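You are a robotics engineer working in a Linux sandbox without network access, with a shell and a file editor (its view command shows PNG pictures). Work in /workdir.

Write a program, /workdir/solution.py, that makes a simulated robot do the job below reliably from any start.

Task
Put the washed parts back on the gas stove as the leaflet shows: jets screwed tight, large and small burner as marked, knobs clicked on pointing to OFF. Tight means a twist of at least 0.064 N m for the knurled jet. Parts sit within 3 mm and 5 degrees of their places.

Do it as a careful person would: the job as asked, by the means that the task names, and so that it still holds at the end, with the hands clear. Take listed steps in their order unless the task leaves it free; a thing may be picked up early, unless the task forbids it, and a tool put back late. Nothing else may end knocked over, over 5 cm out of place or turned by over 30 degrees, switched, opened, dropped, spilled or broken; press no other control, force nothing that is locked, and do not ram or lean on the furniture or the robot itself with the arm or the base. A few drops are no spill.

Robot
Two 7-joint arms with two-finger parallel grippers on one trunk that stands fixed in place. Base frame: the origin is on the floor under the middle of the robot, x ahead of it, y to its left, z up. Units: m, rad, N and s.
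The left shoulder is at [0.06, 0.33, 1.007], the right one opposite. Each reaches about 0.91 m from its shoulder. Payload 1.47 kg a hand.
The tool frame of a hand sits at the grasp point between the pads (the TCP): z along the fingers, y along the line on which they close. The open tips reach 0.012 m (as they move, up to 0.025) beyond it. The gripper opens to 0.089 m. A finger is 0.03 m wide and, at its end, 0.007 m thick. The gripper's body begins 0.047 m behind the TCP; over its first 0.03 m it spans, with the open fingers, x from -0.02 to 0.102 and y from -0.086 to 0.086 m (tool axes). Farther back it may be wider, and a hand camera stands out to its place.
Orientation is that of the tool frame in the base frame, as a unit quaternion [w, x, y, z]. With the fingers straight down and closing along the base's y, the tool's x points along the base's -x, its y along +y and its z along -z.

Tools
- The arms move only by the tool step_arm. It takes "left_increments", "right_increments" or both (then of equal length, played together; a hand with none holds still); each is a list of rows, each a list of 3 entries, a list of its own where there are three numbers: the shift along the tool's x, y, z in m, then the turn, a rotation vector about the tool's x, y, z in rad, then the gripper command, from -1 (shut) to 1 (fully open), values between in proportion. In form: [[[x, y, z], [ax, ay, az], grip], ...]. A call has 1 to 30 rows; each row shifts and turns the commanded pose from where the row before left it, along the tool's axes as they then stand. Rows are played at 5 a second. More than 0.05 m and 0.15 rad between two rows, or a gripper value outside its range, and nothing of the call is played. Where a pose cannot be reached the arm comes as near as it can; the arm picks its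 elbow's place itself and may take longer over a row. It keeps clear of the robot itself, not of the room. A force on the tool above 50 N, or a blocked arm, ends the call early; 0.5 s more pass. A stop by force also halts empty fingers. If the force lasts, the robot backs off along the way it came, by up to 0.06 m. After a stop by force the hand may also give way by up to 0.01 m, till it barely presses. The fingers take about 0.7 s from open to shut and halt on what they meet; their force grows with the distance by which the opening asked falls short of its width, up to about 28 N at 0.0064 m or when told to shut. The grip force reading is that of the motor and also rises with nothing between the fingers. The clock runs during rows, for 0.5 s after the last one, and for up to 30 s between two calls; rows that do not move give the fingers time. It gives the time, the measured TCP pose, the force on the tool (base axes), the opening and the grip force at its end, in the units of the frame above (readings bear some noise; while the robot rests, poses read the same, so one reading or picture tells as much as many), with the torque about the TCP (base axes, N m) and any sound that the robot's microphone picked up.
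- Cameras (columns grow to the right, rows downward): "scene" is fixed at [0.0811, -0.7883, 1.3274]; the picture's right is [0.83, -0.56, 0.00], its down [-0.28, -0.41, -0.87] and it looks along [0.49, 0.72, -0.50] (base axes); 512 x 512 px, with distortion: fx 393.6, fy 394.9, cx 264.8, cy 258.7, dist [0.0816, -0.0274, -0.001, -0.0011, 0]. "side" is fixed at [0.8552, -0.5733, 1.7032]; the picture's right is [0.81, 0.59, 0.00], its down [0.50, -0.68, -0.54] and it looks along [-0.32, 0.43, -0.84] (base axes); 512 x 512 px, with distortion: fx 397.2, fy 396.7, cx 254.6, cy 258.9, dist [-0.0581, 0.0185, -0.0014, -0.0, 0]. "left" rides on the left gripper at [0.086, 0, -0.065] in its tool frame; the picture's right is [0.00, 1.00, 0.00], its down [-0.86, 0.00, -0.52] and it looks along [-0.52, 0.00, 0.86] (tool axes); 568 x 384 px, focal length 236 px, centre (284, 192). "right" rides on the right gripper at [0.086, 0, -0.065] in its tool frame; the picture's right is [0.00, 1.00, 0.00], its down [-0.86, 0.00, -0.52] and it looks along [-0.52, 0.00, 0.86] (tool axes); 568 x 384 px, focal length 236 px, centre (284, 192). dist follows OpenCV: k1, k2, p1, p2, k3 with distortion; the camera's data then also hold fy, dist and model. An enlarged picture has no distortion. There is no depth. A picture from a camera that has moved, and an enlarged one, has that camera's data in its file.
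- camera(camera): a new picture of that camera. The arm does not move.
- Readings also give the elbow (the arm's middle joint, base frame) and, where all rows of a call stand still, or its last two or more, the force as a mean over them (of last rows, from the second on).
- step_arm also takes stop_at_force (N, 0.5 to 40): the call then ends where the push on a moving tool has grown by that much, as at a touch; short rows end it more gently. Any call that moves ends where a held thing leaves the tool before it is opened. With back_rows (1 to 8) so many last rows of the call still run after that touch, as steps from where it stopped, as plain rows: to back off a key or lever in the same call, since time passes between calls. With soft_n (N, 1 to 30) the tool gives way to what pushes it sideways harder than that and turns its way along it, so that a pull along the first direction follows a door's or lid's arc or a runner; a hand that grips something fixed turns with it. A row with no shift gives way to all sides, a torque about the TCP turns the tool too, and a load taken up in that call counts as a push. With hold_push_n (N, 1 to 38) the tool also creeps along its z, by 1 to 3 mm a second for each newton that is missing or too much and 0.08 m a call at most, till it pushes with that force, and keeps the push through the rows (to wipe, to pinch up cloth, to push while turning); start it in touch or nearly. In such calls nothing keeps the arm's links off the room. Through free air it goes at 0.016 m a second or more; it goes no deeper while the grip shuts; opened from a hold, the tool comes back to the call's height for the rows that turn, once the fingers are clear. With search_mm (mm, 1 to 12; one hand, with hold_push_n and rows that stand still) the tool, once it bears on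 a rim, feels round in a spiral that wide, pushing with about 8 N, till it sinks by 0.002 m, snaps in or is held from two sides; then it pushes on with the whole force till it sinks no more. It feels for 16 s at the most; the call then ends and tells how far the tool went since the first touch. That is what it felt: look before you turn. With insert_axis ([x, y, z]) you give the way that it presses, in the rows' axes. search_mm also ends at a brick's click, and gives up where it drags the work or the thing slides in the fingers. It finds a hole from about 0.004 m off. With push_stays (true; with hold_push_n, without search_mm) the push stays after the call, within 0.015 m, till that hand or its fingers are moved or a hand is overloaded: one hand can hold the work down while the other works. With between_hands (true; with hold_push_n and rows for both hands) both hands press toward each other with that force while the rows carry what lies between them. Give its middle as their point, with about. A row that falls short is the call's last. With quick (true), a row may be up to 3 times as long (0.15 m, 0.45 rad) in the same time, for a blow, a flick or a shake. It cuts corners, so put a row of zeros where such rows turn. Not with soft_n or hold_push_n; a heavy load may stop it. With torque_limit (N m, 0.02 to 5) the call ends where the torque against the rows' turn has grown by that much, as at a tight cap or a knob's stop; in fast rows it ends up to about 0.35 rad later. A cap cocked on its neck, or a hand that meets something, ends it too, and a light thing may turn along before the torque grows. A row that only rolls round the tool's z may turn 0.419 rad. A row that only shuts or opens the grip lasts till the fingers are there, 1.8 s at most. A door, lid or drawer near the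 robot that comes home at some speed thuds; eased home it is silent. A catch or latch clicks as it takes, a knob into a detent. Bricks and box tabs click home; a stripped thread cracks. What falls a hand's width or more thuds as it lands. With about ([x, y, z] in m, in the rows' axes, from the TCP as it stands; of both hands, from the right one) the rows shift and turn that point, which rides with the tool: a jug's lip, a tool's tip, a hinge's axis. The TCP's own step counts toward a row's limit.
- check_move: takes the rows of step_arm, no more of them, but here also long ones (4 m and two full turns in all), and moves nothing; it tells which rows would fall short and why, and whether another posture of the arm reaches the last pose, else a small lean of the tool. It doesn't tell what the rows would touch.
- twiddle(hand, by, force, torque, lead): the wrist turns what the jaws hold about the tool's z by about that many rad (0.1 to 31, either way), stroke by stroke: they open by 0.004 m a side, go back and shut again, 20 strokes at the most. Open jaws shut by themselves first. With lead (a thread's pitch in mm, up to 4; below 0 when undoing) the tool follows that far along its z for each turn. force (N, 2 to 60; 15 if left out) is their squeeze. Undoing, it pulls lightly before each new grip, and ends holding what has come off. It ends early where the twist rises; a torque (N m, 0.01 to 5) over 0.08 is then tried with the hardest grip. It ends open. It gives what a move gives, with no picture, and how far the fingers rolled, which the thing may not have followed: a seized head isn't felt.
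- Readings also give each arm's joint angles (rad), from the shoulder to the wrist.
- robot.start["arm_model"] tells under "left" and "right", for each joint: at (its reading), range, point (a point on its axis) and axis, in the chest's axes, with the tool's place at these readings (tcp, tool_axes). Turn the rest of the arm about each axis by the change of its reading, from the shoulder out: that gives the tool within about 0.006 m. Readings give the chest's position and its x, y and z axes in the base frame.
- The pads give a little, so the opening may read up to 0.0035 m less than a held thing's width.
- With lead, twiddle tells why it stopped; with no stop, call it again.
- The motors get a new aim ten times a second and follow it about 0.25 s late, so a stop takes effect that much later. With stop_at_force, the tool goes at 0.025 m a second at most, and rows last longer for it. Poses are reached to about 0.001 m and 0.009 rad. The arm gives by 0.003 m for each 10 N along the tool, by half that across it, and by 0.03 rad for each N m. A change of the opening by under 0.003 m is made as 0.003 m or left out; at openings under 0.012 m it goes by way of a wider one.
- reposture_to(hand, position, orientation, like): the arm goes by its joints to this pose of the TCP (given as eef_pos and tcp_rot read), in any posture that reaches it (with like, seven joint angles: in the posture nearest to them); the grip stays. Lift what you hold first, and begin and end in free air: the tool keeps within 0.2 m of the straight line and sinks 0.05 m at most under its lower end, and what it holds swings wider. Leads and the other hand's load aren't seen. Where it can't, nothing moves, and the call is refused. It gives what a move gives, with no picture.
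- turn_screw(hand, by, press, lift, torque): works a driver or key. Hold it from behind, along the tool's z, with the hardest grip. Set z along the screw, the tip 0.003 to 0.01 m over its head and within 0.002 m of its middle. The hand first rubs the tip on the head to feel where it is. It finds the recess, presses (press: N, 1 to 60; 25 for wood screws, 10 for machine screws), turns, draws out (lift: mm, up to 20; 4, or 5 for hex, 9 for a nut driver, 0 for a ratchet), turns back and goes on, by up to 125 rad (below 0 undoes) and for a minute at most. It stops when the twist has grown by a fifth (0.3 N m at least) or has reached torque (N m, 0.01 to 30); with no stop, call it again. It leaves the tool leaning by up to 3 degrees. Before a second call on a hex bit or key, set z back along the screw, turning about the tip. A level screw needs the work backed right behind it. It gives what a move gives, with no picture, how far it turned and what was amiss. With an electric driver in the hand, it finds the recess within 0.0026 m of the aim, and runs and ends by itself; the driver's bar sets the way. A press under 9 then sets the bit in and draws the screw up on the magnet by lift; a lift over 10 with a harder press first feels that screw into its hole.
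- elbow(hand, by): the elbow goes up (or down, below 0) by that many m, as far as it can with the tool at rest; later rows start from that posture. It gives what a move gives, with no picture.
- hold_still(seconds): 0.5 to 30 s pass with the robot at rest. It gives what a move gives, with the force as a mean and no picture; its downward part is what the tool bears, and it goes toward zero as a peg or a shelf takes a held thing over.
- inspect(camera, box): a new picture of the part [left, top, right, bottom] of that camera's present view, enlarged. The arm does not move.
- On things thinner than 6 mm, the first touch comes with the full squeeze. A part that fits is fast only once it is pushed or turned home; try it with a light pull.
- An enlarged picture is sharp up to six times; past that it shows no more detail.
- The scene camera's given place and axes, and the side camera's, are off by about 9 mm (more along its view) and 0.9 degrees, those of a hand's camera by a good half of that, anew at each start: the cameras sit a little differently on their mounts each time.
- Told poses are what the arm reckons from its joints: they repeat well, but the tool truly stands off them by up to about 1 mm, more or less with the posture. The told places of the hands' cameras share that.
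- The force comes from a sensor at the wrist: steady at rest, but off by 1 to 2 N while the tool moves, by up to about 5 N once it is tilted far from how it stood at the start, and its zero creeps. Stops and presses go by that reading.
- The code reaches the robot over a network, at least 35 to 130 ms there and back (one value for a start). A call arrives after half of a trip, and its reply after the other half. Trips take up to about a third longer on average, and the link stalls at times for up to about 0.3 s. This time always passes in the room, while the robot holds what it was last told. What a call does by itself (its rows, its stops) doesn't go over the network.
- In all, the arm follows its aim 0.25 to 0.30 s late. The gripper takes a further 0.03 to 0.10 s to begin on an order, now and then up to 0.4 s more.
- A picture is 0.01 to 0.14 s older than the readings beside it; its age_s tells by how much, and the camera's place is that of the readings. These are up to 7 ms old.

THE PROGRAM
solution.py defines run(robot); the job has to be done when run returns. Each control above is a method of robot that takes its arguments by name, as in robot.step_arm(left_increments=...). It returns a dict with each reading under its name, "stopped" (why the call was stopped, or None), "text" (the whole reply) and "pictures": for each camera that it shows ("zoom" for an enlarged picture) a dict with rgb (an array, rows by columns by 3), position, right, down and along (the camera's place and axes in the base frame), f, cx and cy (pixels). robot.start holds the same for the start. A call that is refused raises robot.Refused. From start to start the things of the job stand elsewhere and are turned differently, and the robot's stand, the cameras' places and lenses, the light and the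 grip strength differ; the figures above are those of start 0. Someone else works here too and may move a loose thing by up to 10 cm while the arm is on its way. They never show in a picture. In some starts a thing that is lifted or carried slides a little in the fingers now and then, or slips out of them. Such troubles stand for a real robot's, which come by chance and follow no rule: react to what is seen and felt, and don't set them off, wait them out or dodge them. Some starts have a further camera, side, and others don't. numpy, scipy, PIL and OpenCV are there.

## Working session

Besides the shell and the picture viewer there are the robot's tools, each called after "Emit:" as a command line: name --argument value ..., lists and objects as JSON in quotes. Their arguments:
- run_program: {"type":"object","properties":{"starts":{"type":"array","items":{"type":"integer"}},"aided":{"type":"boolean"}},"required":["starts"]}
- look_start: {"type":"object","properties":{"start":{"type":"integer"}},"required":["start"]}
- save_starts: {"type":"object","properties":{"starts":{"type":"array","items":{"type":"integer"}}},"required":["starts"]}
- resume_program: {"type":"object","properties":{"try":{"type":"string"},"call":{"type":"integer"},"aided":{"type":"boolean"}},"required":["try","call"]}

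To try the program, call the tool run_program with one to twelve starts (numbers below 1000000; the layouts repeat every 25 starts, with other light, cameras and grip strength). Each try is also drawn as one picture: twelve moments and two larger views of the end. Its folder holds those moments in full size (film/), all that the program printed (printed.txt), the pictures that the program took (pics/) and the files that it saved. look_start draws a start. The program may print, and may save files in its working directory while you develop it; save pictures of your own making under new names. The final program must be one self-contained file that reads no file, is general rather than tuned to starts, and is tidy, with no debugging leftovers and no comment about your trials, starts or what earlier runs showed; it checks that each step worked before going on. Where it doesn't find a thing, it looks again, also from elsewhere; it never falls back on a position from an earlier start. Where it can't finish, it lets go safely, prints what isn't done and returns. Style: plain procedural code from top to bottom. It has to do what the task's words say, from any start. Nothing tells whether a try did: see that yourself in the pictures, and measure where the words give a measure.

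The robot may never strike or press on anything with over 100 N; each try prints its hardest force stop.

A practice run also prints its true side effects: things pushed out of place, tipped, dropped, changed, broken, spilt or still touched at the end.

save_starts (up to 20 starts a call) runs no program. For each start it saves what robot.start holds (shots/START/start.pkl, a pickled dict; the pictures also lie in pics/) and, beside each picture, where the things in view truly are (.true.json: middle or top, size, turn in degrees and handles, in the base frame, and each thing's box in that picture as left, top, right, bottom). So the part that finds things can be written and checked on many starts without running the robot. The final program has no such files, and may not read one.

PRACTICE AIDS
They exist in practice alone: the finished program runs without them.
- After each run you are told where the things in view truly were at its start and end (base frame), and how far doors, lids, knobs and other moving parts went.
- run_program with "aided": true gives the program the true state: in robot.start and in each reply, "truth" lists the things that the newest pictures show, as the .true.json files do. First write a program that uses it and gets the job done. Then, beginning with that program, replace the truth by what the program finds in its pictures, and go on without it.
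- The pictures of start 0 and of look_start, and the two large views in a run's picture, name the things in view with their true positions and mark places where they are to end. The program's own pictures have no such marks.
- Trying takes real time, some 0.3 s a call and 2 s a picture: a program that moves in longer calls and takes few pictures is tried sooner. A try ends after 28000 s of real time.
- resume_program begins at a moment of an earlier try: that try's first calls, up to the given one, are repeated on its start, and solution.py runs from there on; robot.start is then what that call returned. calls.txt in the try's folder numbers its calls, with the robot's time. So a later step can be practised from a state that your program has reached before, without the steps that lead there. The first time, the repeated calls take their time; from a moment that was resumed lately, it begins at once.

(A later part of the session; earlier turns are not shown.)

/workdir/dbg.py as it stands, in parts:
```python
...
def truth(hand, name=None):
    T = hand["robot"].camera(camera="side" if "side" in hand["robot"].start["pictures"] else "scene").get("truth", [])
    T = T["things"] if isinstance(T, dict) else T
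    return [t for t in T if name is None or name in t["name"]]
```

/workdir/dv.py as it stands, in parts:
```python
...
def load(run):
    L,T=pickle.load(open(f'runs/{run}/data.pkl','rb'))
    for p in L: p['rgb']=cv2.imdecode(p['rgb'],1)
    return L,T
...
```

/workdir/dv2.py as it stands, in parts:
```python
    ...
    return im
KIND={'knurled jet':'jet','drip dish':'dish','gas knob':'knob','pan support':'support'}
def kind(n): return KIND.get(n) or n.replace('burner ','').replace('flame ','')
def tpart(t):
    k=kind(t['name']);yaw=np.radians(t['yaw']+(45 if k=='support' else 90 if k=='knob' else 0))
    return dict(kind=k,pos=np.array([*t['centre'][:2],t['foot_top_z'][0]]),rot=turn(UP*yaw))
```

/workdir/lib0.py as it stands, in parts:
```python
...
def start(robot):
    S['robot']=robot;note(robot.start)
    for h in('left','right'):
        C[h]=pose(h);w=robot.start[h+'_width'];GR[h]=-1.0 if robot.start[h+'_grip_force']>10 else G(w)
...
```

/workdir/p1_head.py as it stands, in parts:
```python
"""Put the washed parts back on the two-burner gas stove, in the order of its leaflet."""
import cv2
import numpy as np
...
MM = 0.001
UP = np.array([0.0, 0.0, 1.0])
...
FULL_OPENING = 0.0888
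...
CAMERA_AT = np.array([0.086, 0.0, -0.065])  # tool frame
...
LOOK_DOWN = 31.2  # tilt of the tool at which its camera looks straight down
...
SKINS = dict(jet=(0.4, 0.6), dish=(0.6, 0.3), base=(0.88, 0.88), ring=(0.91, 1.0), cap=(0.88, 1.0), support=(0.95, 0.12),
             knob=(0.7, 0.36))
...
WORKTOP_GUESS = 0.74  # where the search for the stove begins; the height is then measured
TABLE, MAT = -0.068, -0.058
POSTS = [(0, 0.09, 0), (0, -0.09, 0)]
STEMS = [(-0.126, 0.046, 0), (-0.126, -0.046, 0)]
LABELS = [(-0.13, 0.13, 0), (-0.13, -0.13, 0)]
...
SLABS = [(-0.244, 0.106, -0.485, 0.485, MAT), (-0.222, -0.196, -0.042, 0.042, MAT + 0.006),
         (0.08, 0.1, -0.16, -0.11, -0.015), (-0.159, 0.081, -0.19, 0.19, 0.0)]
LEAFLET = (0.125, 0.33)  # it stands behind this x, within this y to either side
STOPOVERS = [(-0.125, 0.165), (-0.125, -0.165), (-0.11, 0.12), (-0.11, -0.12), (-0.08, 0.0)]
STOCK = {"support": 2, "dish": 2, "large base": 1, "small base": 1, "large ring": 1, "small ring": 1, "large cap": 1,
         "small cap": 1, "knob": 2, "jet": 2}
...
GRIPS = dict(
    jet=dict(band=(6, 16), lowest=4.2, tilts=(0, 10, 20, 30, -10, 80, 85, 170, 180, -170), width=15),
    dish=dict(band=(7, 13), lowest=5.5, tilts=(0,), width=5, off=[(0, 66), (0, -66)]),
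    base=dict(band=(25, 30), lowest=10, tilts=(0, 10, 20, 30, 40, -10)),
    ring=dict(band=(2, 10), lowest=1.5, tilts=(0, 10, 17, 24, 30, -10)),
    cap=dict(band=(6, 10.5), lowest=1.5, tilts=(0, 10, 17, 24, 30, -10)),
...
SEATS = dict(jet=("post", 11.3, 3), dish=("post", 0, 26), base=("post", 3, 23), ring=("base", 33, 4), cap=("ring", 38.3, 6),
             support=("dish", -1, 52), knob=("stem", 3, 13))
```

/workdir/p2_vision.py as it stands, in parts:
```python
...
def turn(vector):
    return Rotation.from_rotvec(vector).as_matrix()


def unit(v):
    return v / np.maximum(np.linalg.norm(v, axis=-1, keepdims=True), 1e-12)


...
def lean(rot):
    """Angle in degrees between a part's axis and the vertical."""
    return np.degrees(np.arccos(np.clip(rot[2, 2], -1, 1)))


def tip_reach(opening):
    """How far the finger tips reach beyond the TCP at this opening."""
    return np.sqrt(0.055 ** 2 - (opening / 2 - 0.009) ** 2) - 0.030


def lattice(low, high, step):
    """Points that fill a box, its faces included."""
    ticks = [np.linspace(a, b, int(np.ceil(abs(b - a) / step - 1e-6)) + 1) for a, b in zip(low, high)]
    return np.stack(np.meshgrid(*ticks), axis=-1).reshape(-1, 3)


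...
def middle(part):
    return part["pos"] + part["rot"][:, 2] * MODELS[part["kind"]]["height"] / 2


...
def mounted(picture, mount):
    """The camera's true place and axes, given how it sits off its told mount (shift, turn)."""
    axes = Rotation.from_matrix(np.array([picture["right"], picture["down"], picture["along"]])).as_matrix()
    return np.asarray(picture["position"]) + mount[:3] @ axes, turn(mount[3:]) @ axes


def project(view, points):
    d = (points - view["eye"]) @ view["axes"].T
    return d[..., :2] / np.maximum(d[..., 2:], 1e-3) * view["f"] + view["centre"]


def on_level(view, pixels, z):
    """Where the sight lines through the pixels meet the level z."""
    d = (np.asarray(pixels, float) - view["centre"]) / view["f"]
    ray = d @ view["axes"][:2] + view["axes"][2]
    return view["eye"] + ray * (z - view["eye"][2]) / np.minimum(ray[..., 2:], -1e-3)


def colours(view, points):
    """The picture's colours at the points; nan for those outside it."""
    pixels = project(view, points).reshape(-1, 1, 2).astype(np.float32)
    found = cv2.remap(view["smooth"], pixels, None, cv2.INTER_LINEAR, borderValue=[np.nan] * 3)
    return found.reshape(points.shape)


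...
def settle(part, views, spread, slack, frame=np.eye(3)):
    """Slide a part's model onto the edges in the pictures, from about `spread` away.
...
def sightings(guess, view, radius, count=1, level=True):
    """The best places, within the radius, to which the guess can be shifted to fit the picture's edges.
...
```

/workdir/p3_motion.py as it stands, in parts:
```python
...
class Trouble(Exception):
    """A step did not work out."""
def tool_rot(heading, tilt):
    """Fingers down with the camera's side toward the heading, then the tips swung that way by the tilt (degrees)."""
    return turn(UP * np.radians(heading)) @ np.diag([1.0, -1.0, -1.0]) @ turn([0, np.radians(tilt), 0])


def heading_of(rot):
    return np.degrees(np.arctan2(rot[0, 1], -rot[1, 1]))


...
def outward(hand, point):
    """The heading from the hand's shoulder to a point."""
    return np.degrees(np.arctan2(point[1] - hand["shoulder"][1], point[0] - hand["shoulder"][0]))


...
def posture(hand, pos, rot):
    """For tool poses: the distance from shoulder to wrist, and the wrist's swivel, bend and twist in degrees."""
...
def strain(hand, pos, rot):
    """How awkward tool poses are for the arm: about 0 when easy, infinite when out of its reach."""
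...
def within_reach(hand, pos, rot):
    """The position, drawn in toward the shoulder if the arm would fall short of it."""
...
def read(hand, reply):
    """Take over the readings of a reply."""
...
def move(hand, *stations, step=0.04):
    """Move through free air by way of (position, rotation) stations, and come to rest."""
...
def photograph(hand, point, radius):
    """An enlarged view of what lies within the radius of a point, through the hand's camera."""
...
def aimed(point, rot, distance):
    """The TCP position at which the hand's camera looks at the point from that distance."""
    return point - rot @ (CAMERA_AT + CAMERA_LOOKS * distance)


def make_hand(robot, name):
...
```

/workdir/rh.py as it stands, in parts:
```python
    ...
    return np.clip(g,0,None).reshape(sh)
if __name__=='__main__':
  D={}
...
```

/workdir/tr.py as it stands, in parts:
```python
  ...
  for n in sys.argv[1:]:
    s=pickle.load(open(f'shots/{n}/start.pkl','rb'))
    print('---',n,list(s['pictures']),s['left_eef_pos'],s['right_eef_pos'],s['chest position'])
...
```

```bash
cd /workdir && cat > p4_find.py <<'E'


# ---------------------------------------------------------------- recognising parts

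def family(kind):
    return kind.split()[-1]


def placed(part, points):
    """Points given in the part's frame, in the base frame."""
    return part["pos"] + np.asarray(points) @ part["rot"].T


def apart(a, b):
    """Horizontal distance between two points."""
    return np.linalg.norm((a - b)[:2])


def lowest(part):
    return placed(part, MODELS[part["kind"]]["points"])[:, 2].min()


def resting(kind, spot, rot):
    """A part turned that way with its middle over the spot and its lowest point on the spot's level."""
    part = dict(kind=kind, pos=np.zeros(3), rot=rot)
    return dict(part, pos=spot - np.r_[middle(part)[:2], lowest(part)])


def circle(part, radius, height):
    """Points round the part's axis; radius and height are shares of the part's own."""
    model, a = MODELS[part["kind"]], np.linspace(0, 2 * np.pi, 24, endpoint=False)
    return placed(part, np.c_[np.cos(a), np.sin(a), np.ones(24)]
                  * [radius * model["radius"], radius * model["radius"], height * model["height"]])


def yellowness(rgb):
    return rgb @ [-0.55, 1.0, -0.45] / (rgb.mean(axis=-1) + 10)


def merit(part, view):
    """The fit's edge score, cut down where the colours are not those of such a part."""
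    name = family(part["kind"])
    skin = colours(view, circle(part, *SKINS[name]))
    skin = skin[~np.isnan(skin[:, 0])]
    if len(skin) < 12:
        return 0.0
    brass = np.percentile(yellowness(skin), 65) - np.median(yellowness(view["smooth"][::8, ::8]))
    fits = (brass > 0.04) == (name in ("jet", "ring"))
    if name == "cap":
        inner, outer = (colours(view, circle(part, radius, 1.0)) + 10 for radius in (0.35, 0.8))
        fits = fits and np.median(np.abs(np.log(np.nan_to_num(inner / outer, nan=1.0)))) < 0.25
    return part["score"] * (1.0 if fits else 0.3)


def with_pointer(knob, view):
    """The knob with its frame turned so that the white mark lies on its x."""
    mark = np.c_[np.linspace(6, 13, 8), np.zeros(8), np.full(8, 22)] * MM
    flip = turn(UP * np.pi)
    this, other = (np.nanmean(colours(view, placed(knob, points))) for points in (mark, mark @ flip))
    return knob if this >= other else dict(knob, rot=knob["rot"] @ flip)


def poses_of(kind, spot, fine):
    """Ways in which a part may lie at a spot: few for a first search, more for a fine one."""
    if kind == "jet":
        rots = [np.eye(3), turn([np.pi, 0, 0])]
        rots += [turn(UP * np.radians(a)) @ turn([0, np.pi / 2, 0]) for a in range(0, 360, 20 if fine else 45)]
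    else:
        yaws = dict(support=range(0, 90, 6 if fine else 15), knob=range(0, 180, 15 if fine else 45)).get(kind, [0])
        tilts = [np.eye(3)]
        if family(kind) in ("knob", "ring", "cap"):
            tilts += [turn(np.radians([25 * np.cos(a), 25 * np.sin(a), 0])) for a in np.arange(4) * np.pi / 2]
        rots = [tilt @ turn(UP * np.radians(yaw)) for tilt in tilts for yaw in yaws]
    return [resting(kind, spot, rot) for rot in rots]


def likely_spots(kind, view, spot, radius, count):
    """Where, within the radius of a spot and on its level, a wide view seems to show such a part."""
    if kind == "jet":
        brass = yellowness(view["smooth"])
        _, _, stats, centres = cv2.connectedComponentsWithStats((brass > np.median(brass) + 0.06).astype(np.uint8))
        sizes = stats[:, 2:4].max(axis=1) * (view["eye"][2] - spot[2]) / view["f"]
        return [np.r_[on_level(view, centre, spot[2] + 0.008)[:2], spot[2]]
                for centre, size in zip(centres, sizes) if 0.008 < size < 0.03]
    spots = []
    found = [part for guess in poses_of(kind, spot, False) for part in sightings(guess, view, radius, count)]
    for part in sorted(found, key=lambda p: -merit(p, view)):
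        if merit(part, view) > 0.25 and all(apart(middle(part), s) > MODELS[kind]["radius"] for s in spots):
            spots.append(np.r_[middle(part)[:2], spot[2]])
    return spots[:count]


def identify(kind, view, spot, radius):
    """The best fit of such a part to a close view, in any pose within the radius of the spot; its score tells how good."""
    guesses = [part for guess in poses_of(kind, spot, True) for part in sightings(guess, view, radius)]
    guesses = sorted(guesses, key=lambda p: -merit(p, view))[:6]
    if not guesses:
        return dict(resting(kind, spot, np.eye(3)), score=0.0)
    part = fit(guesses, [view], MM, [3 * MM, 3 * MM, 6 * MM, 0.15, 0.15, 0.15])
    part["score"] = merit(part, view)
    return with_pointer(part, view) if kind == "knob" else part


def refit(part, views, radius, slack, frame=np.eye(3)):
    """A part whose pose is roughly known, fitted anew."""
    guesses = [part] + sightings(part, views[-1], radius, 2, level=False)
    return fit(guesses, views, 0.8 * MM, slack, frame)
E
cat > p5_scene.py <<'E'


# ---------------------------------------------------------------- finding the stove and the parts

def fixture(scene, kind, place):
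    stove = scene["stove"]
    return dict(kind=kind, pos=placed(stove, place), rot=stove["rot"])


def in_stove_frame(scene, points):
    return (points - scene["stove"]["pos"]) @ scene["stove"]["rot"]


def set_stove(scene, left, right, place):
    """Set the stove's frame from where a left and a right fixture stand; place is the left one's in that frame."""
    across = unit((left - right) * [1, 1, 0])
    rot = np.c_[np.cross(across, UP), across, UP]
    scene["stove"] = dict(pos=(left + right) / 2 - rot[:, 0] * place[0], rot=rot)


def overview(hand, eye):
    """Take the camera to a place, looking straight down, and picture what the fingers leave free."""
    rot = tool_rot(0, LOOK_DOWN)
    move(hand, (within_reach(hand, eye - rot @ CAMERA_AT, rot), rot))
    return photograph(hand, eye + [0.07, 0, -0.35], 0.14)


def find_stove(scene, hand):
    """Find the stove by its two burner posts and the knob stems in front of them."""
    for x, y, z in ((0.6, -0.05, 0), (0.6, 0.1, 0), (0.5, -0.2, 0), (0.7, -0.1, 0), (0.6, -0.05, 0.08)):
        view = overview(hand, np.array([x, y, WORKTOP_GUESS + 0.38 + z]))
        for rise in (0, 0.02, -0.02, 0.04, -0.04):
            guess = resting("post", np.array([x + 0.07, y, WORKTOP_GUESS - TABLE + rise]), np.eye(3))
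            posts = [settle(post, [view], MM, [3 * MM] * 2 + [0] * 4) for post in sightings(guess, view, 0.3, 8)]
            for left, right in itertools.permutations(sorted(posts, key=lambda p: -p["score"])[:4], 2):
                if np.linalg.norm(left["pos"] - right["pos"] - np.subtract(*POSTS)) > 0.06:
                    continue
                if abs(apart(left["pos"], right["pos"]) - 2 * POSTS[0][1]) > 0.006:
                    continue
                set_stove(scene, left["pos"], right["pos"], POSTS[0])
                stems = [fixture(scene, "stem", place) for place in STEMS]
                stems = [refit(stem, [photograph(hand, middle(stem), 0.03)], 0.012, [4 * MM] * 3 + [0] * 3) for stem in stems]
                trace(hand, "stove", rise, scene["stove"]["pos"], left["score"], right["score"], [s["score"] for s in stems])
                if min(part["score"] for part in [left, right] + stems) > 0.3:
                    return
    raise Trouble("the stove was not found")


def calibrate(scene, hand):
    """Find how the hand's camera sits on its mount, and the stove's exact place, by viewing the stems from all round."""
    stems = [fixture(scene, "stem", place) for place in STEMS]
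    spots = np.array([middle(stem) for stem in stems])
    target = spots.mean(axis=0)
    seen = []

    def misfit(x):
        errors = [x[:3] / 0.02, x[3:6] / 0.04, (x[6:] - spots.ravel()) / 0.1]
        for view, k, pixel in seen:
            eye, axes = mounted(view["picture"], x[:6])
            point = x[6 + 3 * k:9 + 3 * k]
            error = project(dict(view, eye=eye, axes=axes), point) - pixel
            errors.append(error / view["f"] * np.linalg.norm(point - eye) / MM)
        return np.concatenate(errors)

    solution = np.r_[np.zeros(6), spots.ravel()]
    stations = [(0, 31, 0.3), (0, 0, 0.2), (-85, 0, 0.15), (-60, 35, 0.2), (60, 35, 0.2), (85, 0, 0.15), (0, 0, 0.14)]
    for count, (twist, tilt, distance) in enumerate(stations * 2, 1):
        rot = tool_rot(outward(hand, target) + twist, tilt)
        move(hand, (within_reach(hand, aimed(target, rot, distance), rot), rot))
        for k, stem in enumerate(stems):
            guess = dict(stem, pos=stem["pos"] + solution[6 + 3 * k:9 + 3 * k] - spots[k])
            view = photograph(hand, middle(guess), 0.025)
            found = refit(guess, [view], 0.02, [4 * MM] * 3 + [0] * 3)
            if found["score"] > 0.35:
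                seen.append((view, k, project(view, middle(found))))
        solution = least_squares(misfit, solution, x_scale=MM, loss="soft_l1", f_scale=0.3).x
        hand["mount"] = solution[:6]
        errors = np.abs(misfit(solution)[12:]).reshape(-1, 2).max(axis=1)
        if count >= len(stations) and (errors < 0.6).sum() >= 11:
            trace(hand, "mount", solution[:3] / MM, np.degrees(solution[3:6]), solution[6:], np.round(errors, 2))
            left, right = solution[6:].reshape(2, 3) - UP * MODELS["stem"]["height"] / 2
            return set_stove(scene, left, right, STEMS[0])
    raise Trouble("the %s camera could not be calibrated" % hand["name"])


def read_labels(scene, hand):
    """The burner sizes, left and right. SMALL ends in letters that are empty on top, and LARGE begins with them."""
    rot = tool_rot(0, LOOK_DOWN)
    above = placed(scene["stove"], np.mean(LABELS, axis=0)) + UP * 0.25
    move(hand, (above - rot @ CAMERA_AT, rot))
    marks = []
    for place in LABELS:
        view = photograph(hand, placed(scene["stove"], place), 0.035)
        x, y = np.meshgrid(np.arange(15, -15, -0.25), np.arange(35, -35, -0.25), indexing="ij")
        grey = np.nan_to_num(colours(view, placed(scene["stove"], place + np.dstack([x, y, 0 * x]) * MM)).mean(axis=2))
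        ink = cv2.morphologyEx(grey, cv2.MORPH_BLACKHAT, np.ones((15, 15)))
        ink = np.maximum(ink - 0.35 * np.percentile(ink, 99), 0)
        rows, cols = (np.searchsorted(np.cumsum(ink.sum(axis=k)), ink.sum() * np.array([0.01, 0.99])) for k in (1, 0))
        top = ink[rows[0]:(rows[0] + rows[1]) // 2, cols[0]:cols[1]].sum(axis=0)
        marks.append((top[-len(top) // 3:].sum() - top[:len(top) // 3].sum()) / (top.sum() + 1e-6))
    trace(hand, "labels", np.array(marks))
    if marks[0] * marks[1] >= 0:
        raise Trouble("the burners' labels could not be read")
    return ["large" if mark > 0 else "small" for mark in marks]


def park(hand):
    """Take the hand out of the way, high up on its own side."""
    hand["grip"] = 1.0
    high = np.r_[hand["pos"][:2], max(hand["pos"][2], WORKTOP_GUESS + 0.24)]
    home = np.array([0.42, 0.45 * hand["side"], WORKTOP_GUESS + 0.32])
    move(hand, (within_reach(hand, high, hand["rot"]), None), (home, tool_rot(0, 0)))


def take_turn(scene, hand):
    """Make room for this hand to work."""
    if scene["busy"] is not hand:
        park(scene["busy"])
        scene["busy"] = hand


def overlapping(a, b):
    """Whether two sightings lie too close together to be different parts."""
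    sizes = [MODELS[part["kind"]]["radius"] for part in (a, b)]
    if min(sizes) < 0.04 < max(sizes):
        return False
    return apart(middle(a), middle(b)) < 0.6 * sum(sizes)


def floor_at(scene, point):
    """The height of the stove's top, the mat or the table at a point."""
    x, y, _ = in_stove_frame(scene, point)
    tops = [top for x0, x1, y0, y1, top in SLABS if x0 < x < x1 and y0 < y < y1]
    return scene["stove"]["pos"][2] + max(tops + [TABLE])


def missing(scene, kind):
    return STOCK[kind] - sum(part["kind"] == kind for part in scene["parts"])


def look_over(scene, hand, eye, kinds, reach):
    """Picture the worktop from one place and add the missing parts that show within reach of the mat."""
    view = overview(hand, eye)
    fixtures = [fixture(scene, "post", place) for place in POSTS] + [fixture(scene, "stem", place) for place in STEMS]
    x0, x1, y0, y1, _ = SLABS[0]
    for kind in kinds:
        level = scene["stove"]["pos"][2] + MAT
        for spot in likely_spots(kind, view, np.r_[eye[:2] + [0.07, 0], level], 0.3, 4):
            spot = on_level(view, project(view, spot), floor_at(scene, spot))
            x, y, _ = in_stove_frame(scene, spot)
            guess = resting(kind, spot, np.eye(3))
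            if not (x0 - reach < x < x1 + reach and y0 - reach < y < y1 + reach) or not missing(scene, kind):
                continue
            if any(overlapping(guess, other) for other in scene["parts"] + fixtures):
                continue
            part = identify(kind, photograph(hand, middle(guess), MODELS[kind]["radius"] + 0.018), spot, 0.018)
            trace(hand, "seen", part)
            if part["score"] > SURE[family(kind)]:
                scene["parts"].append(dict(part, seated=False))


def survey(scene, kinds, near=None):
    """Look the mat over, ever more widely, till all parts of these kinds are known; near tells where to begin."""
    for reach, rows, columns, height in ((0.06, (-0.25, -0.09), (0.36, 0.12, -0.12, -0.36), 0.31),
                                         (0.16, (-0.33, -0.17, -0.02), (0.48, 0.24, 0.0, -0.24, -0.48), 0.26)):
        eyes = [placed(scene["stove"], (x, y, height)) for k, y in enumerate(columns) for x in rows[::(-1) ** k]]
        if near is not None:
            eyes.sort(key=lambda eye: apart(eye + [0.07, 0, 0], near))
        for eye in eyes:
            wanted = [kind for kind in kinds if missing(scene, kind)]
            if not wanted:
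                return
            hand = scene["hands"][int(in_stove_frame(scene, eye)[1] < -0.01)]
            take_turn(scene, hand)
            rise(scene, hand, eye[2] - 0.1)
            look_over(scene, hand, eye, wanted, reach)
E
cat >> p1_head.py <<'E'
# The edge score from which a fit counts as a sighting.
SURE = dict(jet=0.33, dish=0.5, base=0.45, ring=0.36, cap=0.45, support=0.35, knob=0.35)
E
sed -i 's/^import cv2$/import itertools\n\nimport cv2/' p1_head.py
cat > p6_plan.py <<'E'


# ---------------------------------------------------------------- planning grasps

def height_map(scene, margin, without=()):
    """The height of all known things on a grid over the worktop, each widened by the margin."""
    stove = scene["stove"]
    heights = np.full((600, 900), TABLE, np.float32)
    for x0, x1, y0, y1, top in SLABS:
        (i0, j0), (i1, j1) = cells(np.array([[x0, y0], [x1, y1]]))
        heights[i0:i1 + 1, j0:j1 + 1] = top
    (i0, j0), (_, j1) = cells(np.array([[LEAFLET[0], -LEAFLET[1]], LEAFLET]))
    heights[i0:, j0:j1] = np.minimum(TABLE + 4 * CELL * np.arange(len(heights) - i0), 0.3)[:, None]
    things = [fixture(scene, "post", place) for place in POSTS] + [fixture(scene, "stem", place) for place in STEMS]
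    for part in things + [part for part in scene["parts"] if not any(part is other for other in without)]:
        points = in_stove_frame(scene, placed(part, MODELS[part["kind"]]["cloud"]))
        np.maximum.at(heights, tuple(cells(points).T), points[:, 2].astype(np.float32))
    size = 2 * int(round(margin / CELL)) + 1
    return dict(stove=stove, heights=cv2.dilate(heights, cv2.getStructuringElement(cv2.MORPH_ELLIPSE, (size, size))))


def cells(points):
    return np.clip(np.rint(points[..., :2] / CELL) + [400, 450], 0, [599, 899]).astype(int)


def clearance(ground, cloud, pos, rot):
    """How far the lowest-lying of the points that ride with the tool is above the things under it."""
    points = in_stove_frame(ground, pos + cloud @ rot.T)
    return (points[:, 2] - ground["heights"][tuple(cells(points).T)]).min()


@functools.lru_cache(maxsize=None)
def hand_cloud(*openings):
    """Points on the gripper (tool frame) with its jaws at these openings."""
    points = [lattice((-0.02, -0.055, -0.047), (0.102, 0.055, -0.047), 0.01),
              lattice((0.102, -0.055, -0.077), (0.102, 0.055, -0.047), 0.015),
              lattice((-0.04, -0.045, -0.3), (-0.04, 0.045, -0.077), 0.012)]
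    for opening, side in itertools.product(openings, (-1, 1)):
        for back in np.r_[0, 4, 8:70:6] * MM:
            thick = np.interp(back, [0, 0.004, 0.008, 0.03, 0.05, 0.06], [0.007, 0.008, 0.015, 0.018, 0.032, 0.047])
            z = tip_reach(opening) - back
            points.append(lattice((-0.015, side * opening / 2, z), (0.015, side * (opening / 2 + thick), z), 0.0075))
    return np.vstack(points)


def width_of(kind):
    return GRIPS[family(kind)].get("width", 2 * MODELS[kind]["radius"] / MM) * MM


@functools.lru_cache(maxsize=None)
def grasps(kind):
    """The ways to hold a part as (cost, TCP position, tool rotation) in the part's frame, the firmest first."""
    grip = GRIPS[family(kind)]
    band = np.linspace(*grip["band"], 21)
    found = []
    for tilt, across, depth in itertools.product(grip["tilts"], range(-12, 13, 3), (1.5, 2.5, 3.5, 5, 7, 10)):
        rot = tool_rot(0, tilt)
        # The middle of the band lies `across` from the pads' middle line and `depth` from their tips.
        tip = UP * band.mean() - rot[:, 0] * across + rot[:, 2] * depth
        on_pad = (band[:, None] * UP - tip) @ rot
        cover = np.clip(np.minimum(14 - abs(on_pad[:, 0]), -on_pad[:, 2]) / 2.5, 0, 1).mean()
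        if cover < 0.45 or (abs(tilt) < 60 and tip[2] - 15 * abs(rot[2, 0]) < grip["lowest"]):
            continue
        cost = 3 * (1 - cover) + (across / 14) ** 2 + depth / 60 + abs(rot[2, 0]) / 2
        for (x, y), spin in itertools.product(grip.get("off", [(0, 0)]), (0, np.pi) if kind == "knob" else (0,)):
            pos = (tip + [x, -y, 0]) * MM - rot[:, 2] * tip_reach(width_of(kind))
            found.append((cost, turn(UP * spin) @ pos, turn(UP * spin) @ rot))
    return sorted(found, key=lambda grasp: grasp[0])


def best_pose(hand, part, grasp, ground, gap, rise):
    """The easiest clear tool pose for a grasp of the part, of all that its symmetry allows: (cost, pos, rot)."""
    copies = dict(knob=1, support=4).get(part["kind"], 24)
    rots = part["rot"]
    if copies == 24 and 20 < lean(rots) < 160:
        slope = np.cross(UP, rots[:, 2]) @ rots
        rots = rots @ turn(UP * np.arctan2(slope[1], slope[0]))
    rots = rots @ turn(np.outer(np.arange(copies) * 2 * np.pi / copies, UP))
    poss, rots = part["pos"] + rots @ grasp[1], rots @ grasp[2]
    costs = np.maximum(strain(hand, poss, rots), strain(hand, poss + UP * rise, rots)) + 4 * rots[:, 2, 1] ** 2
    width = width_of(part["kind"])
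    cloud = hand_cloud(width, min(width + 2 * gap, FULL_OPENING))
    for k in np.argsort(costs):
        if costs[k] < np.inf and rots[k, 2, 2] < 0 and clearance(ground, cloud, poss[k], rots[k]) > 0.9 * MM:
            return costs[k], poss[k], rots[k]
    return np.inf, None, None


def plan_move(scene, part, target, hands):
    """The best way for one hand to take the part to the target pose, or None."""
    without = [part, target.get("on")]
    for margin, gap in ((0.006, 0.008), (0.003, 0.005)):
        grounds = height_map(scene, margin, [part]), height_map(scene, margin, without)
        best = dict(cost=np.inf)
        for grasp, hand in itertools.product(grasps(part["kind"]), hands):
            if grasp[0] > best["cost"]:
                break
            cost, _, end_rot = best_pose(hand, target, grasp, grounds[1], 0.004, 0.02 + target.get("entry", 0))
            if grasp[0] + cost < best["cost"]:
                first_cost, pos, rot = best_pose(hand, part, grasp, grounds[0], gap, 0.03)
                if grasp[0] + cost + first_cost < best["cost"]:
                    best = dict(cost=grasp[0] + cost + first_cost, hand=hand, pos=pos, rot=rot, end_rot=end_rot, gap=gap,
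                                target=target)
        if best["cost"] < np.inf:
            return best
    return None


def stopovers(scene, part):
    """Free places on the stove's top at which the part could be set down and taken anew."""
    ground = height_map(scene, 0.008, [part])
    rots = [np.eye(3)]
    if part["kind"] == "knob":
        rots = [turn(UP * yaw) for yaw in np.radians([0, 90, -90])]
    if part["kind"] == "jet":
        rots += [turn(UP * yaw) @ turn([0, np.pi / 2, 0]) for yaw in np.radians([0, 90, -90])]
    for rot, (x, y) in itertools.product(rots, STOPOVERS):
        stop = resting(part["kind"], placed(scene["stove"], (x, y, 0)), scene["stove"]["rot"] @ rot)
        fits = MODELS[part["kind"]]["radius"] < min(x - SLABS[-1][0], SLABS[-1][3] - abs(y)) + 0.005
        if fits and clearance(ground, MODELS[part["kind"]]["cloud"], stop["pos"], stop["rot"]) > -MM:
            yield stop


def plan_route(scene, part, seat, hands, stops):
    """The first move of a way to take the part to its seat with so many stopovers, or None."""
    if not stops:
        return plan_move(scene, part, seat, hands)
    rest = dict(scene, parts=[other for other in scene["parts"] if other is not part])
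    plans = [plan_move(rest, part, stop, hands) for stop in stopovers(scene, part)]
    for plan in sorted(filter(None, plans), key=lambda plan: plan["cost"]):
        if plan_route(rest, plan["target"], seat, scene["hands"], stops - 1):
            return plan
    return None


def plan_for(scene, part, seat, hands):
    for stops in range(3):
        plan = plan_route(scene, part, seat, hands, stops)
        if plan:
            trace(plan["hand"], "plan", plan, part)
            return plan
    raise Trouble("no way was found to take hold of the %s" % part["kind"])


def seat_for(scene, kind, fixed):
    """Where a part belongs at a post or stem, with the piece that it goes on."""
    name, height, entry = SEATS[family(kind)]
    on = [part for part in scene["parts"] + [fixed]
          if family(part["kind"]) == name and part.get("seated", True) and apart(part["pos"], fixed["pos"]) < 0.01]
    if not on:
        raise Trouble("the %s that the %s goes on is not in place" % (name, kind))
    rot = fixed["rot"] @ turn(UP * np.pi / 4 * (kind == "support"))
    return dict(kind=kind, pos=np.r_[on[0]["pos"][:2], fixed["pos"][2] + height * MM], rot=rot, on=on[0], entry=entry * MM)
E
sed -i 's/^import itertools$/import functools\nimport itertools/; s/^UP = np.array.*/&\nCELL = 2 * MM  # of the height map/' p1_head.py
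cat > ptest.py <<'E'
import sys,time,pickle,tr
for f in 'p1_head p2_vision p3_motion p4_find p5_scene p6_plan'.split(): exec(open(f+'.py').read())
np.set_printoptions(precision=3,suppress=True,linewidth=200)
def trace(*a): pass
KIND={'knurled jet':'jet','drip dish':'dish','gas knob':'knob','pan support':'support'}
def kind(n): return KIND.get(n) or n.replace('burner ','').replace('flame ','')
def tilt_of(r): return np.degrees(np.arctan2(r[2,0],-r[2,2]))
def make_scene(n):
    s=pickle.load(open(f'shots/{n}/start.pkl','rb'))
    class R: start=s
    T=tr.truth(n);c=[t for t in T if 'stove' in t['name']][0]['centre']
    scene=dict(hands=[make_hand(R,'left'),make_hand(R,'right')],stove=dict(pos=np.array([c[0]+0.03,c[1],0.808]),rot=np.eye(3)),parts=[])
    for t in T:
        k=kind(t['name'])
        if k not in STOCK: continue
        rot=turn(UP*np.radians(t['yaw']+(45 if k=='support' else 90 if k=='knob' else 0)))
        z=t['foot_top_z'][0]
        if t['tilt']==90: rot=turn(UP*np.radians(LY))@turn([0,np.pi/2,0]);z=0.74
        elif t['tilt']>2: rot=turn([0,np.radians(t['tilt'])*(-1 if t['centre'][0]<c[0] else 1),0])@rot;z=0.74
        scene['parts'].append(dict(resting(k,np.r_[t['centre'][:2],z],rot),seated=False))
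    return scene
LY=0
if __name__=='__main__':
  for n in map(int,sys.argv[1:]):
    scene=make_scene(n);print('---',n,scene['stove']['pos'])
    for name in('jet','dish','base','ring','cap','support','knob'):
        for size,post,stem in zip(('large','small'),POSTS,STEMS):
            k=name if name in STOCK else size+' '+name
            fixed=fixture(scene,*(('stem',stem) if name=='knob' else ('post',post)))
            seat=seat_for(scene,k,fixed)
            part=min((p for p in scene['parts'] if p['kind']==k and not p['seated']),key=lambda p:-np.sign(post[1])*p['pos'][1])
            while 1:
                t0=time.time()
                try: p=plan_for(scene,part,seat,scene['hands'])
                except Trouble as e: print('!!!!',e);part.update(pos=seat['pos'],rot=seat['rot'],seated=True);break
                h=p['hand'];g=part['rot'].T@p['rot']
                print('%-10s %s cost %.1f gap %.0f t%4.0f | pick h%4.0f t%3.0f %s | place h%4.0f t%3.0f %s %.1fs'%(k,h['name'][0],p['cost'],p['gap']*1e3,np.degrees(np.arccos(-g[2,2])),heading_of(p['rot']),tilt_of(p['rot']),np.round(posture(h,p['pos'],p['rot']),2),heading_of(p['end_rot']),tilt_of(p['end_rot']),'' if p['target'] is seat else 'STOP %s l%.0f'%(in_stove_frame(scene,p['target']['pos']),lean(p['target']['rot'])),time.time()-t0))
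                part.update(pos=p['target']['pos'],rot=p['target']['rot'])
                if p['target'] is seat: part['seated']=True;break
E
(python ptest.py 8 10 > /tmp/a.txt 2>&1 &  python ptest.py 11 9 > /tmp/b.txt 2>&1; wait); cat /tmp/a.txt /tmp/b.txt
```

```text
/workdir/ptest.py:37: RuntimeWarning: invalid value encountered in arccos
  print('%-10s %s cost %.1f gap %.0f t%4.0f | pick h%4.0f t%3.0f %s | place h%4.0f t%3.0f %s %.1fs'%(k,h['name'][0],p['cost'],p['gap']*1e3,np.degrees(np.arccos(-g[2,2])),heading_of(p['rot']),tilt_of(p['rot']),np.round(posture(h,p['pos'],p['rot']),2),heading_of(p['end_rot']),tilt_of(p['end_rot']),'' if p['target'] is seat else 'STOP %s l%.0f'%(in_stove_frame(scene,p['target']['pos']),lean(p['target']['rot'])),time.time()-t0))
--- 8 [ 0.749 -0.06   0.808]
jet        l cost 1.1 gap 8 t  20 | pick h -73 t 20 [  0.56 -16.77  31.93 -38.92] | place h -30 t 20  0.4s
jet        r cost 2.4 gap 8 t  85 | pick h  -0 t -5 [  0.38   1.66  36.6  -10.09] | place h  -0 t -5 STOP [-0.134 -0.165  0.007] l90 25.7s
jet        r cost 3.4 gap 8 t  80 | pick h  -0 t-10 [ 0.56  1.79 68.6  -8.87] | place h -60 t 80  0.7s
dish       l cost 0.9 gap 8 t   0 | pick h   0 t  0 [ 0.45  0.   38.59  3.72] | place h  45 t  0  0.0s
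dish       r cost 0.6 gap 8 t   0 | pick h -15 t  0 [ 0.44  0.   37.52 -5.63] | place h -30 t  0  0.0s
large base r cost 0.4 gap 8 t  20 | pick h -15 t 20 [ 0.59 -1.78 34.16 -4.17] | place h  30 t 20  0.1s
small base l cost 1.3 gap 8 t  40 | pick h  47 t 40 [ 0.6  52.02 39.29 85.47] | place h -60 t 40  0.4s
large ring l cost 1.9 gap 8 t  17 | pick h  44 t 17 [ 0.51 21.74 31.23 57.8 ] | place h -30 t 17  0.1s
small ring r cost 1.3 gap 8 t  10 | pick h -15 t 10 [ 0.57 -0.33 40.89 -1.49] | place h  15 t 10  0.0s
large cap  r cost 1.5 gap 8 t  24 | pick h  48 t 24 [  0.42  42.5   35.07 105.74] | place h  30 t 24  0.1s
small cap  l cost 0.1 gap 8 t   0 | pick h   9 t  0 [ 0.45  0.   37.78  1.99] | place h -30 t  0 STOP [-0.11  0.12  0.  ] l0 0.9s
small cap  r cost 0.4 gap 8 t  10 | pick h  30 t 10 [ 0.58 -0.96 48.71 -4.72] | place h  15 t 10  0.0s
support    l cost 0.4 gap 8 t  10 | pick h -45 t 10 [  0.57  -8.76  49.18 -46.78] | place h -45 t 10  0.1s
support    r cost 0.4 gap 8 t  10 | pick h -45 t 10 [  0.57  -9.64  50.2  -53.42] | place h  45 t 10  0.1s
knob       r cost 1.1 gap 8 t   0 | pick h 103 t  0 [ 0.55  0.   51.04 58.66] | place h   0 t  0  0.0s
knob       r cost 1.3 gap 8 t   0 | pick h -72 t  0 [  0.43   0.    38.21 -94.11] | place h   0 t  0  0.0s
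--- 10 [ 0.746 -0.116  0.808]
jet        l cost 0.8 gap 8 t   0 | pick h -96 t  0 [  0.56   0.    51.58 -74.95] | place h -30 t  0 STOP [-0.11  0.12  0.  ] l0 26.2s
jet        r cost 1.1 gap 8 t  20 | pick h  15 t 20 [  0.52 -11.1   29.35 -24.33] | place h  30 t 20  0.2s
jet        r cost 0.8 gap 8 t   0 | pick h  18 t  0 [ 0.4   0.   33.84 -2.85] | place h  15 t  0  0.1s
dish       r cost 1.1 gap 8 t   0 | pick h -15 t  0 [  0.62   0.    62.66 -56.97] | place h -45 t  0  0.0s
dish       r cost 0.5 gap 8 t   0 | pick h -15 t  0 [ 0.45  0.   38.32  0.49] | place h -15 t  0  0.0s
large base r cost 0.3 gap 8 t  20 | pick h -15 t 20 [ 0.6   0.97 36.06  2.34] | place h  30 t 20  0.0s
small base l cost 2.3 gap 8 t  40 | pick h -45 t 40 [  0.55 -60.3   34.71 -93.32] | place h -45 t 40  0.5s
large ring l cost 2.3 gap 8 t  17 | pick h -37 t 17 [  0.53 -19.63  31.78 -52.21] | place h -30 t 17  0.1s
small ring r cost 1.1 gap 8 t nan | pick h -19 t  0 [ 0.57  0.   53.11  1.13] | place h  15 t  0  0.0s
large cap  r cost 1.2 gap 8 t  17 | pick h -96 t 17 [   0.4   -31.82   32.57 -101.56] | place h  30 t 17  0.1s
small cap  l cost 0.1 gap 8 t   0 | pick h  -1 t  0 [ 0.45  0.   37.73 -1.44] | place h -30 t  0 STOP [-0.11  0.12  0.  ] l0 0.9s
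small cap  r cost 0.4 gap 8 t  10 | pick h  15 t 10 [  0.56  -3.79  45.4  -18.11] | place h  15 t 10  0.0s
support    l cost 0.5 gap 8 t  20 | pick h -45 t 20 [  0.54 -20.86  35.99 -52.51] | place h -45 t 20  0.1s
support    r cost 0.3 gap 8 t   0 | pick h -45 t  0 [  0.6    0.    62.89 -40.71] | place h  45 t  0  0.0s
knob       l cost 1.8 gap 8 t   0 | pick h-139 t  0 [   0.54    0.     49.6  -100.94] | place h   0 t  0  0.1s
knob       r cost 0.9 gap 8 t nan | pick h  16 t  0 [ 0.41  0.   35.98  7.62] | place h   0 t  0  0.0s
/workdir/ptest.py:37: RuntimeWarning: invalid value encountered in arccos
  print('%-10s %s cost %.1f gap %.0f t%4.0f | pick h%4.0f t%3.0f %s | place h%4.0f t%3.0f %s %.1fs'%(k,h['name'][0],p['cost'],p['gap']*1e3,np.degrees(np.arccos(-g[2,2])),heading_of(p['rot']),tilt_of(p['rot']),np.round(posture(h,p['pos'],p['rot']),2),heading_of(p['end_rot']),tilt_of(p['end_rot']),'' if p['target'] is seat else 'STOP %s l%.0f'%(in_stove_frame(scene,p['target']['pos']),lean(p['target']['rot'])),time.time()-t0))
--- 11 [ 0.646 -0.047  0.808]
jet        l cost 0.6 gap 8 t   0 | pick h -26 t  0 [ 0.34  0.   29.66  6.77] | place h -30 t  0  0.2s
!!!! no way was found to take hold of the jet
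dish       l cost 0.5 gap 8 t   0 | pick h -15 t  0 [  0.36   0.    31.41 -11.97] | place h -15 t  0  0.0s
dish       r cost 0.6 gap 8 t   0 | pick h  16 t  0 [ 0.34  0.   30.01 25.54] | place h  15 t  0  0.0s
large base r cost 0.2 gap 8 t  10 | pick h -10 t 10 [ 0.57  0.62 43.28  2.85] | place h  30 t 10  0.1s
small base l cost 0.6 gap 8 t  20 | pick h  53 t 20 [ 0.48 29.89 32.15 73.65] | place h -45 t 20  0.2s
large ring l cost 0.8 gap 8 t   0 | pick h   0 t  0 [ 0.45  0.   38.09 -5.73] | place h -30 t  0  0.0s
small ring r cost 0.8 gap 8 t   0 | pick h -11 t  0 [ 0.49  0.   42.55  6.35] | place h  15 t  0  0.0s
large cap  r cost 0.6 gap 8 t   0 | pick h -31 t  0 [ 0.3   0.   26.38 -7.15] | place h  30 t  0  0.1s
small cap  l cost 1.3 gap 8 t  17 | pick h -74 t 17 [   0.36  -31.93   33.38 -110.13] | place h -45 t 17  0.1s
support    l cost 0.2 gap 8 t   0 | pick h -45 t  0 [  0.5    0.    49.14 -39.97] | place h -45 t  0  0.0s
support    r cost 0.2 gap 8 t   0 | pick h -37 t  0 [  0.52   0.    51.1  -39.05] | place h  45 t  0  0.0s
knob       r cost 1.1 gap 8 t   0 | pick h 109 t  0 [ 0.44  0.   38.46 62.65] | place h   0 t  0  0.0s
knob       l cost 2.1 gap 8 t   0 | pick h  23 t 27 [  0.44  54.01  33.11 129.64] | place h   0 t  0  0.1s
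--- 9 [ 0.649 -0.01   0.808]
jet        l cost 0.6 gap 8 t   0 | pick h -19 t  0 [ 0.35  0.   30.19  1.22] | place h -30 t  0  0.1s
jet        r cost 1.0 gap 8 t   0 | pick h  17 t  0 [  0.47   0.    41.06 -28.  ] | place h  15 t  0  0.2s
dish       l cost 0.5 gap 8 t   0 | pick h  -4 t  0 [ 0.37  0.   32.17  8.54] | place h -30 t  0  0.0s
dish       r cost 0.6 gap 8 t   0 | pick h -13 t  0 [  0.33   0.    29.12 -21.59] | place h  30 t  0  0.0s
large base r cost 0.2 gap 8 t  10 | pick h -17 t 10 [ 0.58 -1.72 43.85 -8.  ] | place h  30 t 10  0.0s
small base l cost 0.3 gap 8 t  10 | pick h  15 t 10 [ 0.52  2.12 36.22  8.8 ] | place h -30 t 10  0.1s
large ring l cost 0.8 gap 8 t   0 | pick h   7 t  0 [ 0.49  0.   42.25 -4.55] | place h -30 t  0  0.0s
small ring r cost 0.8 gap 8 t nan | pick h -29 t  0 [  0.48   0.    41.21 -18.79] | place h  15 t  0  0.0s
large cap  r cost 0.8 gap 8 t  10 | pick h -77 t 10 [  0.38 -19.42  27.74 -79.04] | place h  30 t 10  0.1s
small cap  l cost 1.0 gap 8 t  10 | pick h  90 t 10 [ 0.35 20.38 29.52 97.85] | place h -30 t 10  0.1s
support    l cost 0.2 gap 8 t   0 | pick h -45 t  0 [  0.5    0.    49.25 -43.69] | place h -45 t  0  0.0s
support    r cost 0.2 gap 8 t   0 | pick h  45 t  0 [ 0.5   0.   49.24 45.67] | place h  45 t  0  0.0s
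knob       r cost 1.3 gap 8 t   0 | pick h 131 t  0 [ 0.39  0.   35.06 89.38] | place h   0 t  0  0.0s
knob       r cost 1.6 gap 8 t   0 | pick h 140 t  0 [  0.33   0.    30.83 113.62] | place h   0 t  0  0.0s
```

```bash
cd /workdir && cat > mk.sh <<'E'
#!/bin/bash
# usage: mk.sh [extra.py]  (dev build)
cd /workdir && cat p1_head.py p2_vision.py p3_motion.py p4_find.py p5_scene.py p6_plan.py $(ls p7_*.py 2>/dev/null) dbg.py "$@" > solution.py && python -c "import ast;ast.parse(open('solution.py').read())"
E
rm p4_look.py
cat > dbg.py <<'E'

np.set_printoptions(precision=4, suppress=True, linewidth=250)
_KIND={'knurled jet':'jet','drip dish':'dish','gas knob':'knob','pan support':'support'}
def _kind(n): return _KIND.get(n) or n.replace('burner ','').replace('flame ','')
def _truth(hand):
    rb=hand["robot"]
    if 'truth' not in rb.start: return []
    T=[]
    for cam in ('side' if 'side' in rb.start['pictures'] else 'scene',):
        t=rb.camera(camera=cam).get('truth',[]);T+=t['things'] if isinstance(t,dict) else t
    return T
def _tilt(r): return np.degrees(np.arctan2(r[2,0],-r[2,2]))
def _fmt(hand,x):
    if isinstance(x,dict) and 'kind' in x:
        s='%s[%s l%.1f y%.0f s%.2f]'%(x['kind'],np.round(x['pos'],4),lean(x['rot']),np.degrees(np.arctan2(x['rot'][1,0],x['rot'][0,0])),x.get('score',-1))
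        return s
    if isinstance(x,dict) and 'end_rot' in x:
        return 'cost %.1f gap %.0f pick h%.0f t%.0f end h%.0f t%.0f -> %s'%(x['cost'],x['gap']*1e3,heading_of(x['rot']),_tilt(x['rot']),heading_of(x['end_rot']),_tilt(x['end_rot']),_fmt(hand,x['target']))
    if isinstance(x,(np.ndarray,float,list)):
        try: return str(np.round(x,4))
        except Exception: pass
    return str(x)
_LOG=open('log.txt','w',buffering=1)
def trace(hand, tag, *a):
    if tag == "play":
        r = hand["reply"]
        extra = [l[:160] for l in r['text'].split('\n') if not l.startswith(('left_', 'right_', 'chest', 'time_s', 'stopped')) and 'joints allow' not in l and 'stops so far' not in l]
        p=posture(hand,hand['at'],hand['axes'])
        s="  %6.1f %s n%d at %s h%.0f t%.0f err %s F %s T %s w %.1f q %s est %.3f %s %s %s %s" % (r["time_s"], hand["name"][0], a[0], hand["at"],heading_of(hand['axes']),_tilt(hand['axes']), np.round((hand["at"] - hand["pos"]) * 1e3, 1), hand["force"], hand["torque"], hand["opening"] * 1e3,np.degrees(hand['joints']).round().astype(int),p[0],np.round(p[1:]).astype(int), a[1] or "", (r["stopped"] or "")[:90], " | ".join(extra))
    else:
        s="# %s %s "%(hand['name'][0],tag)+' '.join(_fmt(hand,x) for x in a)
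        if tag.startswith('!'):
            T=[t for t in _truth(hand) if _kind(t['name'])==a[0]['kind']]
            if T:
                t=min(T,key=lambda t:np.linalg.norm(np.array(t['centre'])-middle(a[0])))
                s+='  TRUE err %s tilt %s yaw %s'%(np.round((middle(a[0])-t['centre'])*1e3,1),t['tilt'],t['yaw'])
    _LOG.write(s+'\n')
E
cat > exp.py <<'E'
def run(robot):
    L,R=make_hand(robot,'left'),make_hand(robot,'right')
    for h in(L,R): park(h)
    for h,P,hs in((R,[0.521,-0.212,0.90],(90,75,60,105,120)),(R,[0.524,-0.175,0.90],(90,)),(R,[0.624,-0.281,0.90],(90,)),(L,[0.524,0.155,0.90],(-90,-110)),(L,[0.524,0.05,0.90],(-90,-110))):
        for hd in hs:
            try:
                move(h,(np.array(P)+[0,0,0.06],tool_rot(hd,0)));move(h,(np.array(P),tool_rot(hd,87)));move(h,(np.array(P)-[0,0,0.03],tool_rot(hd,87)));move(h,(np.array(P)+[0,0,0.06],tool_rot(hd,0)))
            except Trouble as e: print(e);park(h)
        park(h)
E
./mk.sh exp.py
```

```text
(no output)
```

Emit:
run_program --starts '[11]' --aided true

```text
start 11: the program ran to its end; ended at 154 s after 51 calls; force stops 0; side effects: none; picture: runs/012_start11/film.png
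truly, at the start (base frame, m): gas stove middle [0.616, -0.047, 0.787], turned -90.0 degrees; drip dish middle [0.482, 0.243, 0.756], turned -90.0 degrees; large burner base middle [0.737, -0.478, 0.767], turned -145.0 degrees; large flame ring middle [0.588, 0.383, 0.755], turned -90.0 degrees; large burner cap middle [0.406, -0.483, 0.756], turned 104.0 degrees; pan support middle [0.662, 0.248, 0.782], turned -90.0 degrees; drip dish middle [0.455, -0.336, 0.756], turned -89.0 degrees; small burner base middle [0.673, 0.393, 0.767], turned 158.0 degrees; small flame ring middle [0.604, -0.5, 0.755], turned -176.0 degrees; small burner cap middle [0.504, 0.371, 0.756], turned 1.0 degrees; pan support middle [0.686, -0.336, 0.782], turned 98.0 degrees; knurled jet middle [0.408, 0.106, 0.759], turned 109.0 degrees; gas knob middle [0.412, 0.039, 0.761], turned 19.0 degrees; knurled jet middle [0.37, -0.22, 0.749], turned -101.0 degrees; gas knob middle [0.394, -0.143, 0.758], turned -64.0 degrees; draining board middle [0.577, -0.047, 0.748], turned -90.0 degrees
truly, at the end (base frame, m): gas stove middle [0.616, -0.047, 0.787], turned -90.0 degrees; drip dish middle [0.482, 0.243, 0.756], turned -90.0 degrees; large burner base middle [0.737, -0.478, 0.767], turned -145.0 degrees; large flame ring middle [0.588, 0.383, 0.755], turned -90.0 degrees; large burner cap middle [0.406, -0.483, 0.756], turned 104.0 degrees; pan support middle [0.662, 0.248, 0.782], turned -90.0 degrees; drip dish middle [0.455, -0.336, 0.756], turned -89.0 degrees; small burner base middle [0.673, 0.393, 0.767], turned 158.0 degrees; small flame ring middle [0.604, -0.5, 0.755], turned -176.0 degrees; small burner cap middle [0.504, 0.371, 0.756], turned 1.0 degrees; pan support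 middle [0.686, -0.336, 0.782], turned 98.0 degrees; knurled jet middle [0.408, 0.106, 0.759], turned 109.0 degrees; gas knob middle [0.412, 0.039, 0.761], turned 19.0 degrees; knurled jet middle [0.37, -0.22, 0.749], turned -101.0 degrees; gas knob middle [0.394, -0.143, 0.758], turned -64.0 degrees; cross handle middle [0.665, 0.545, 0.748], turned -70.0 degrees
```

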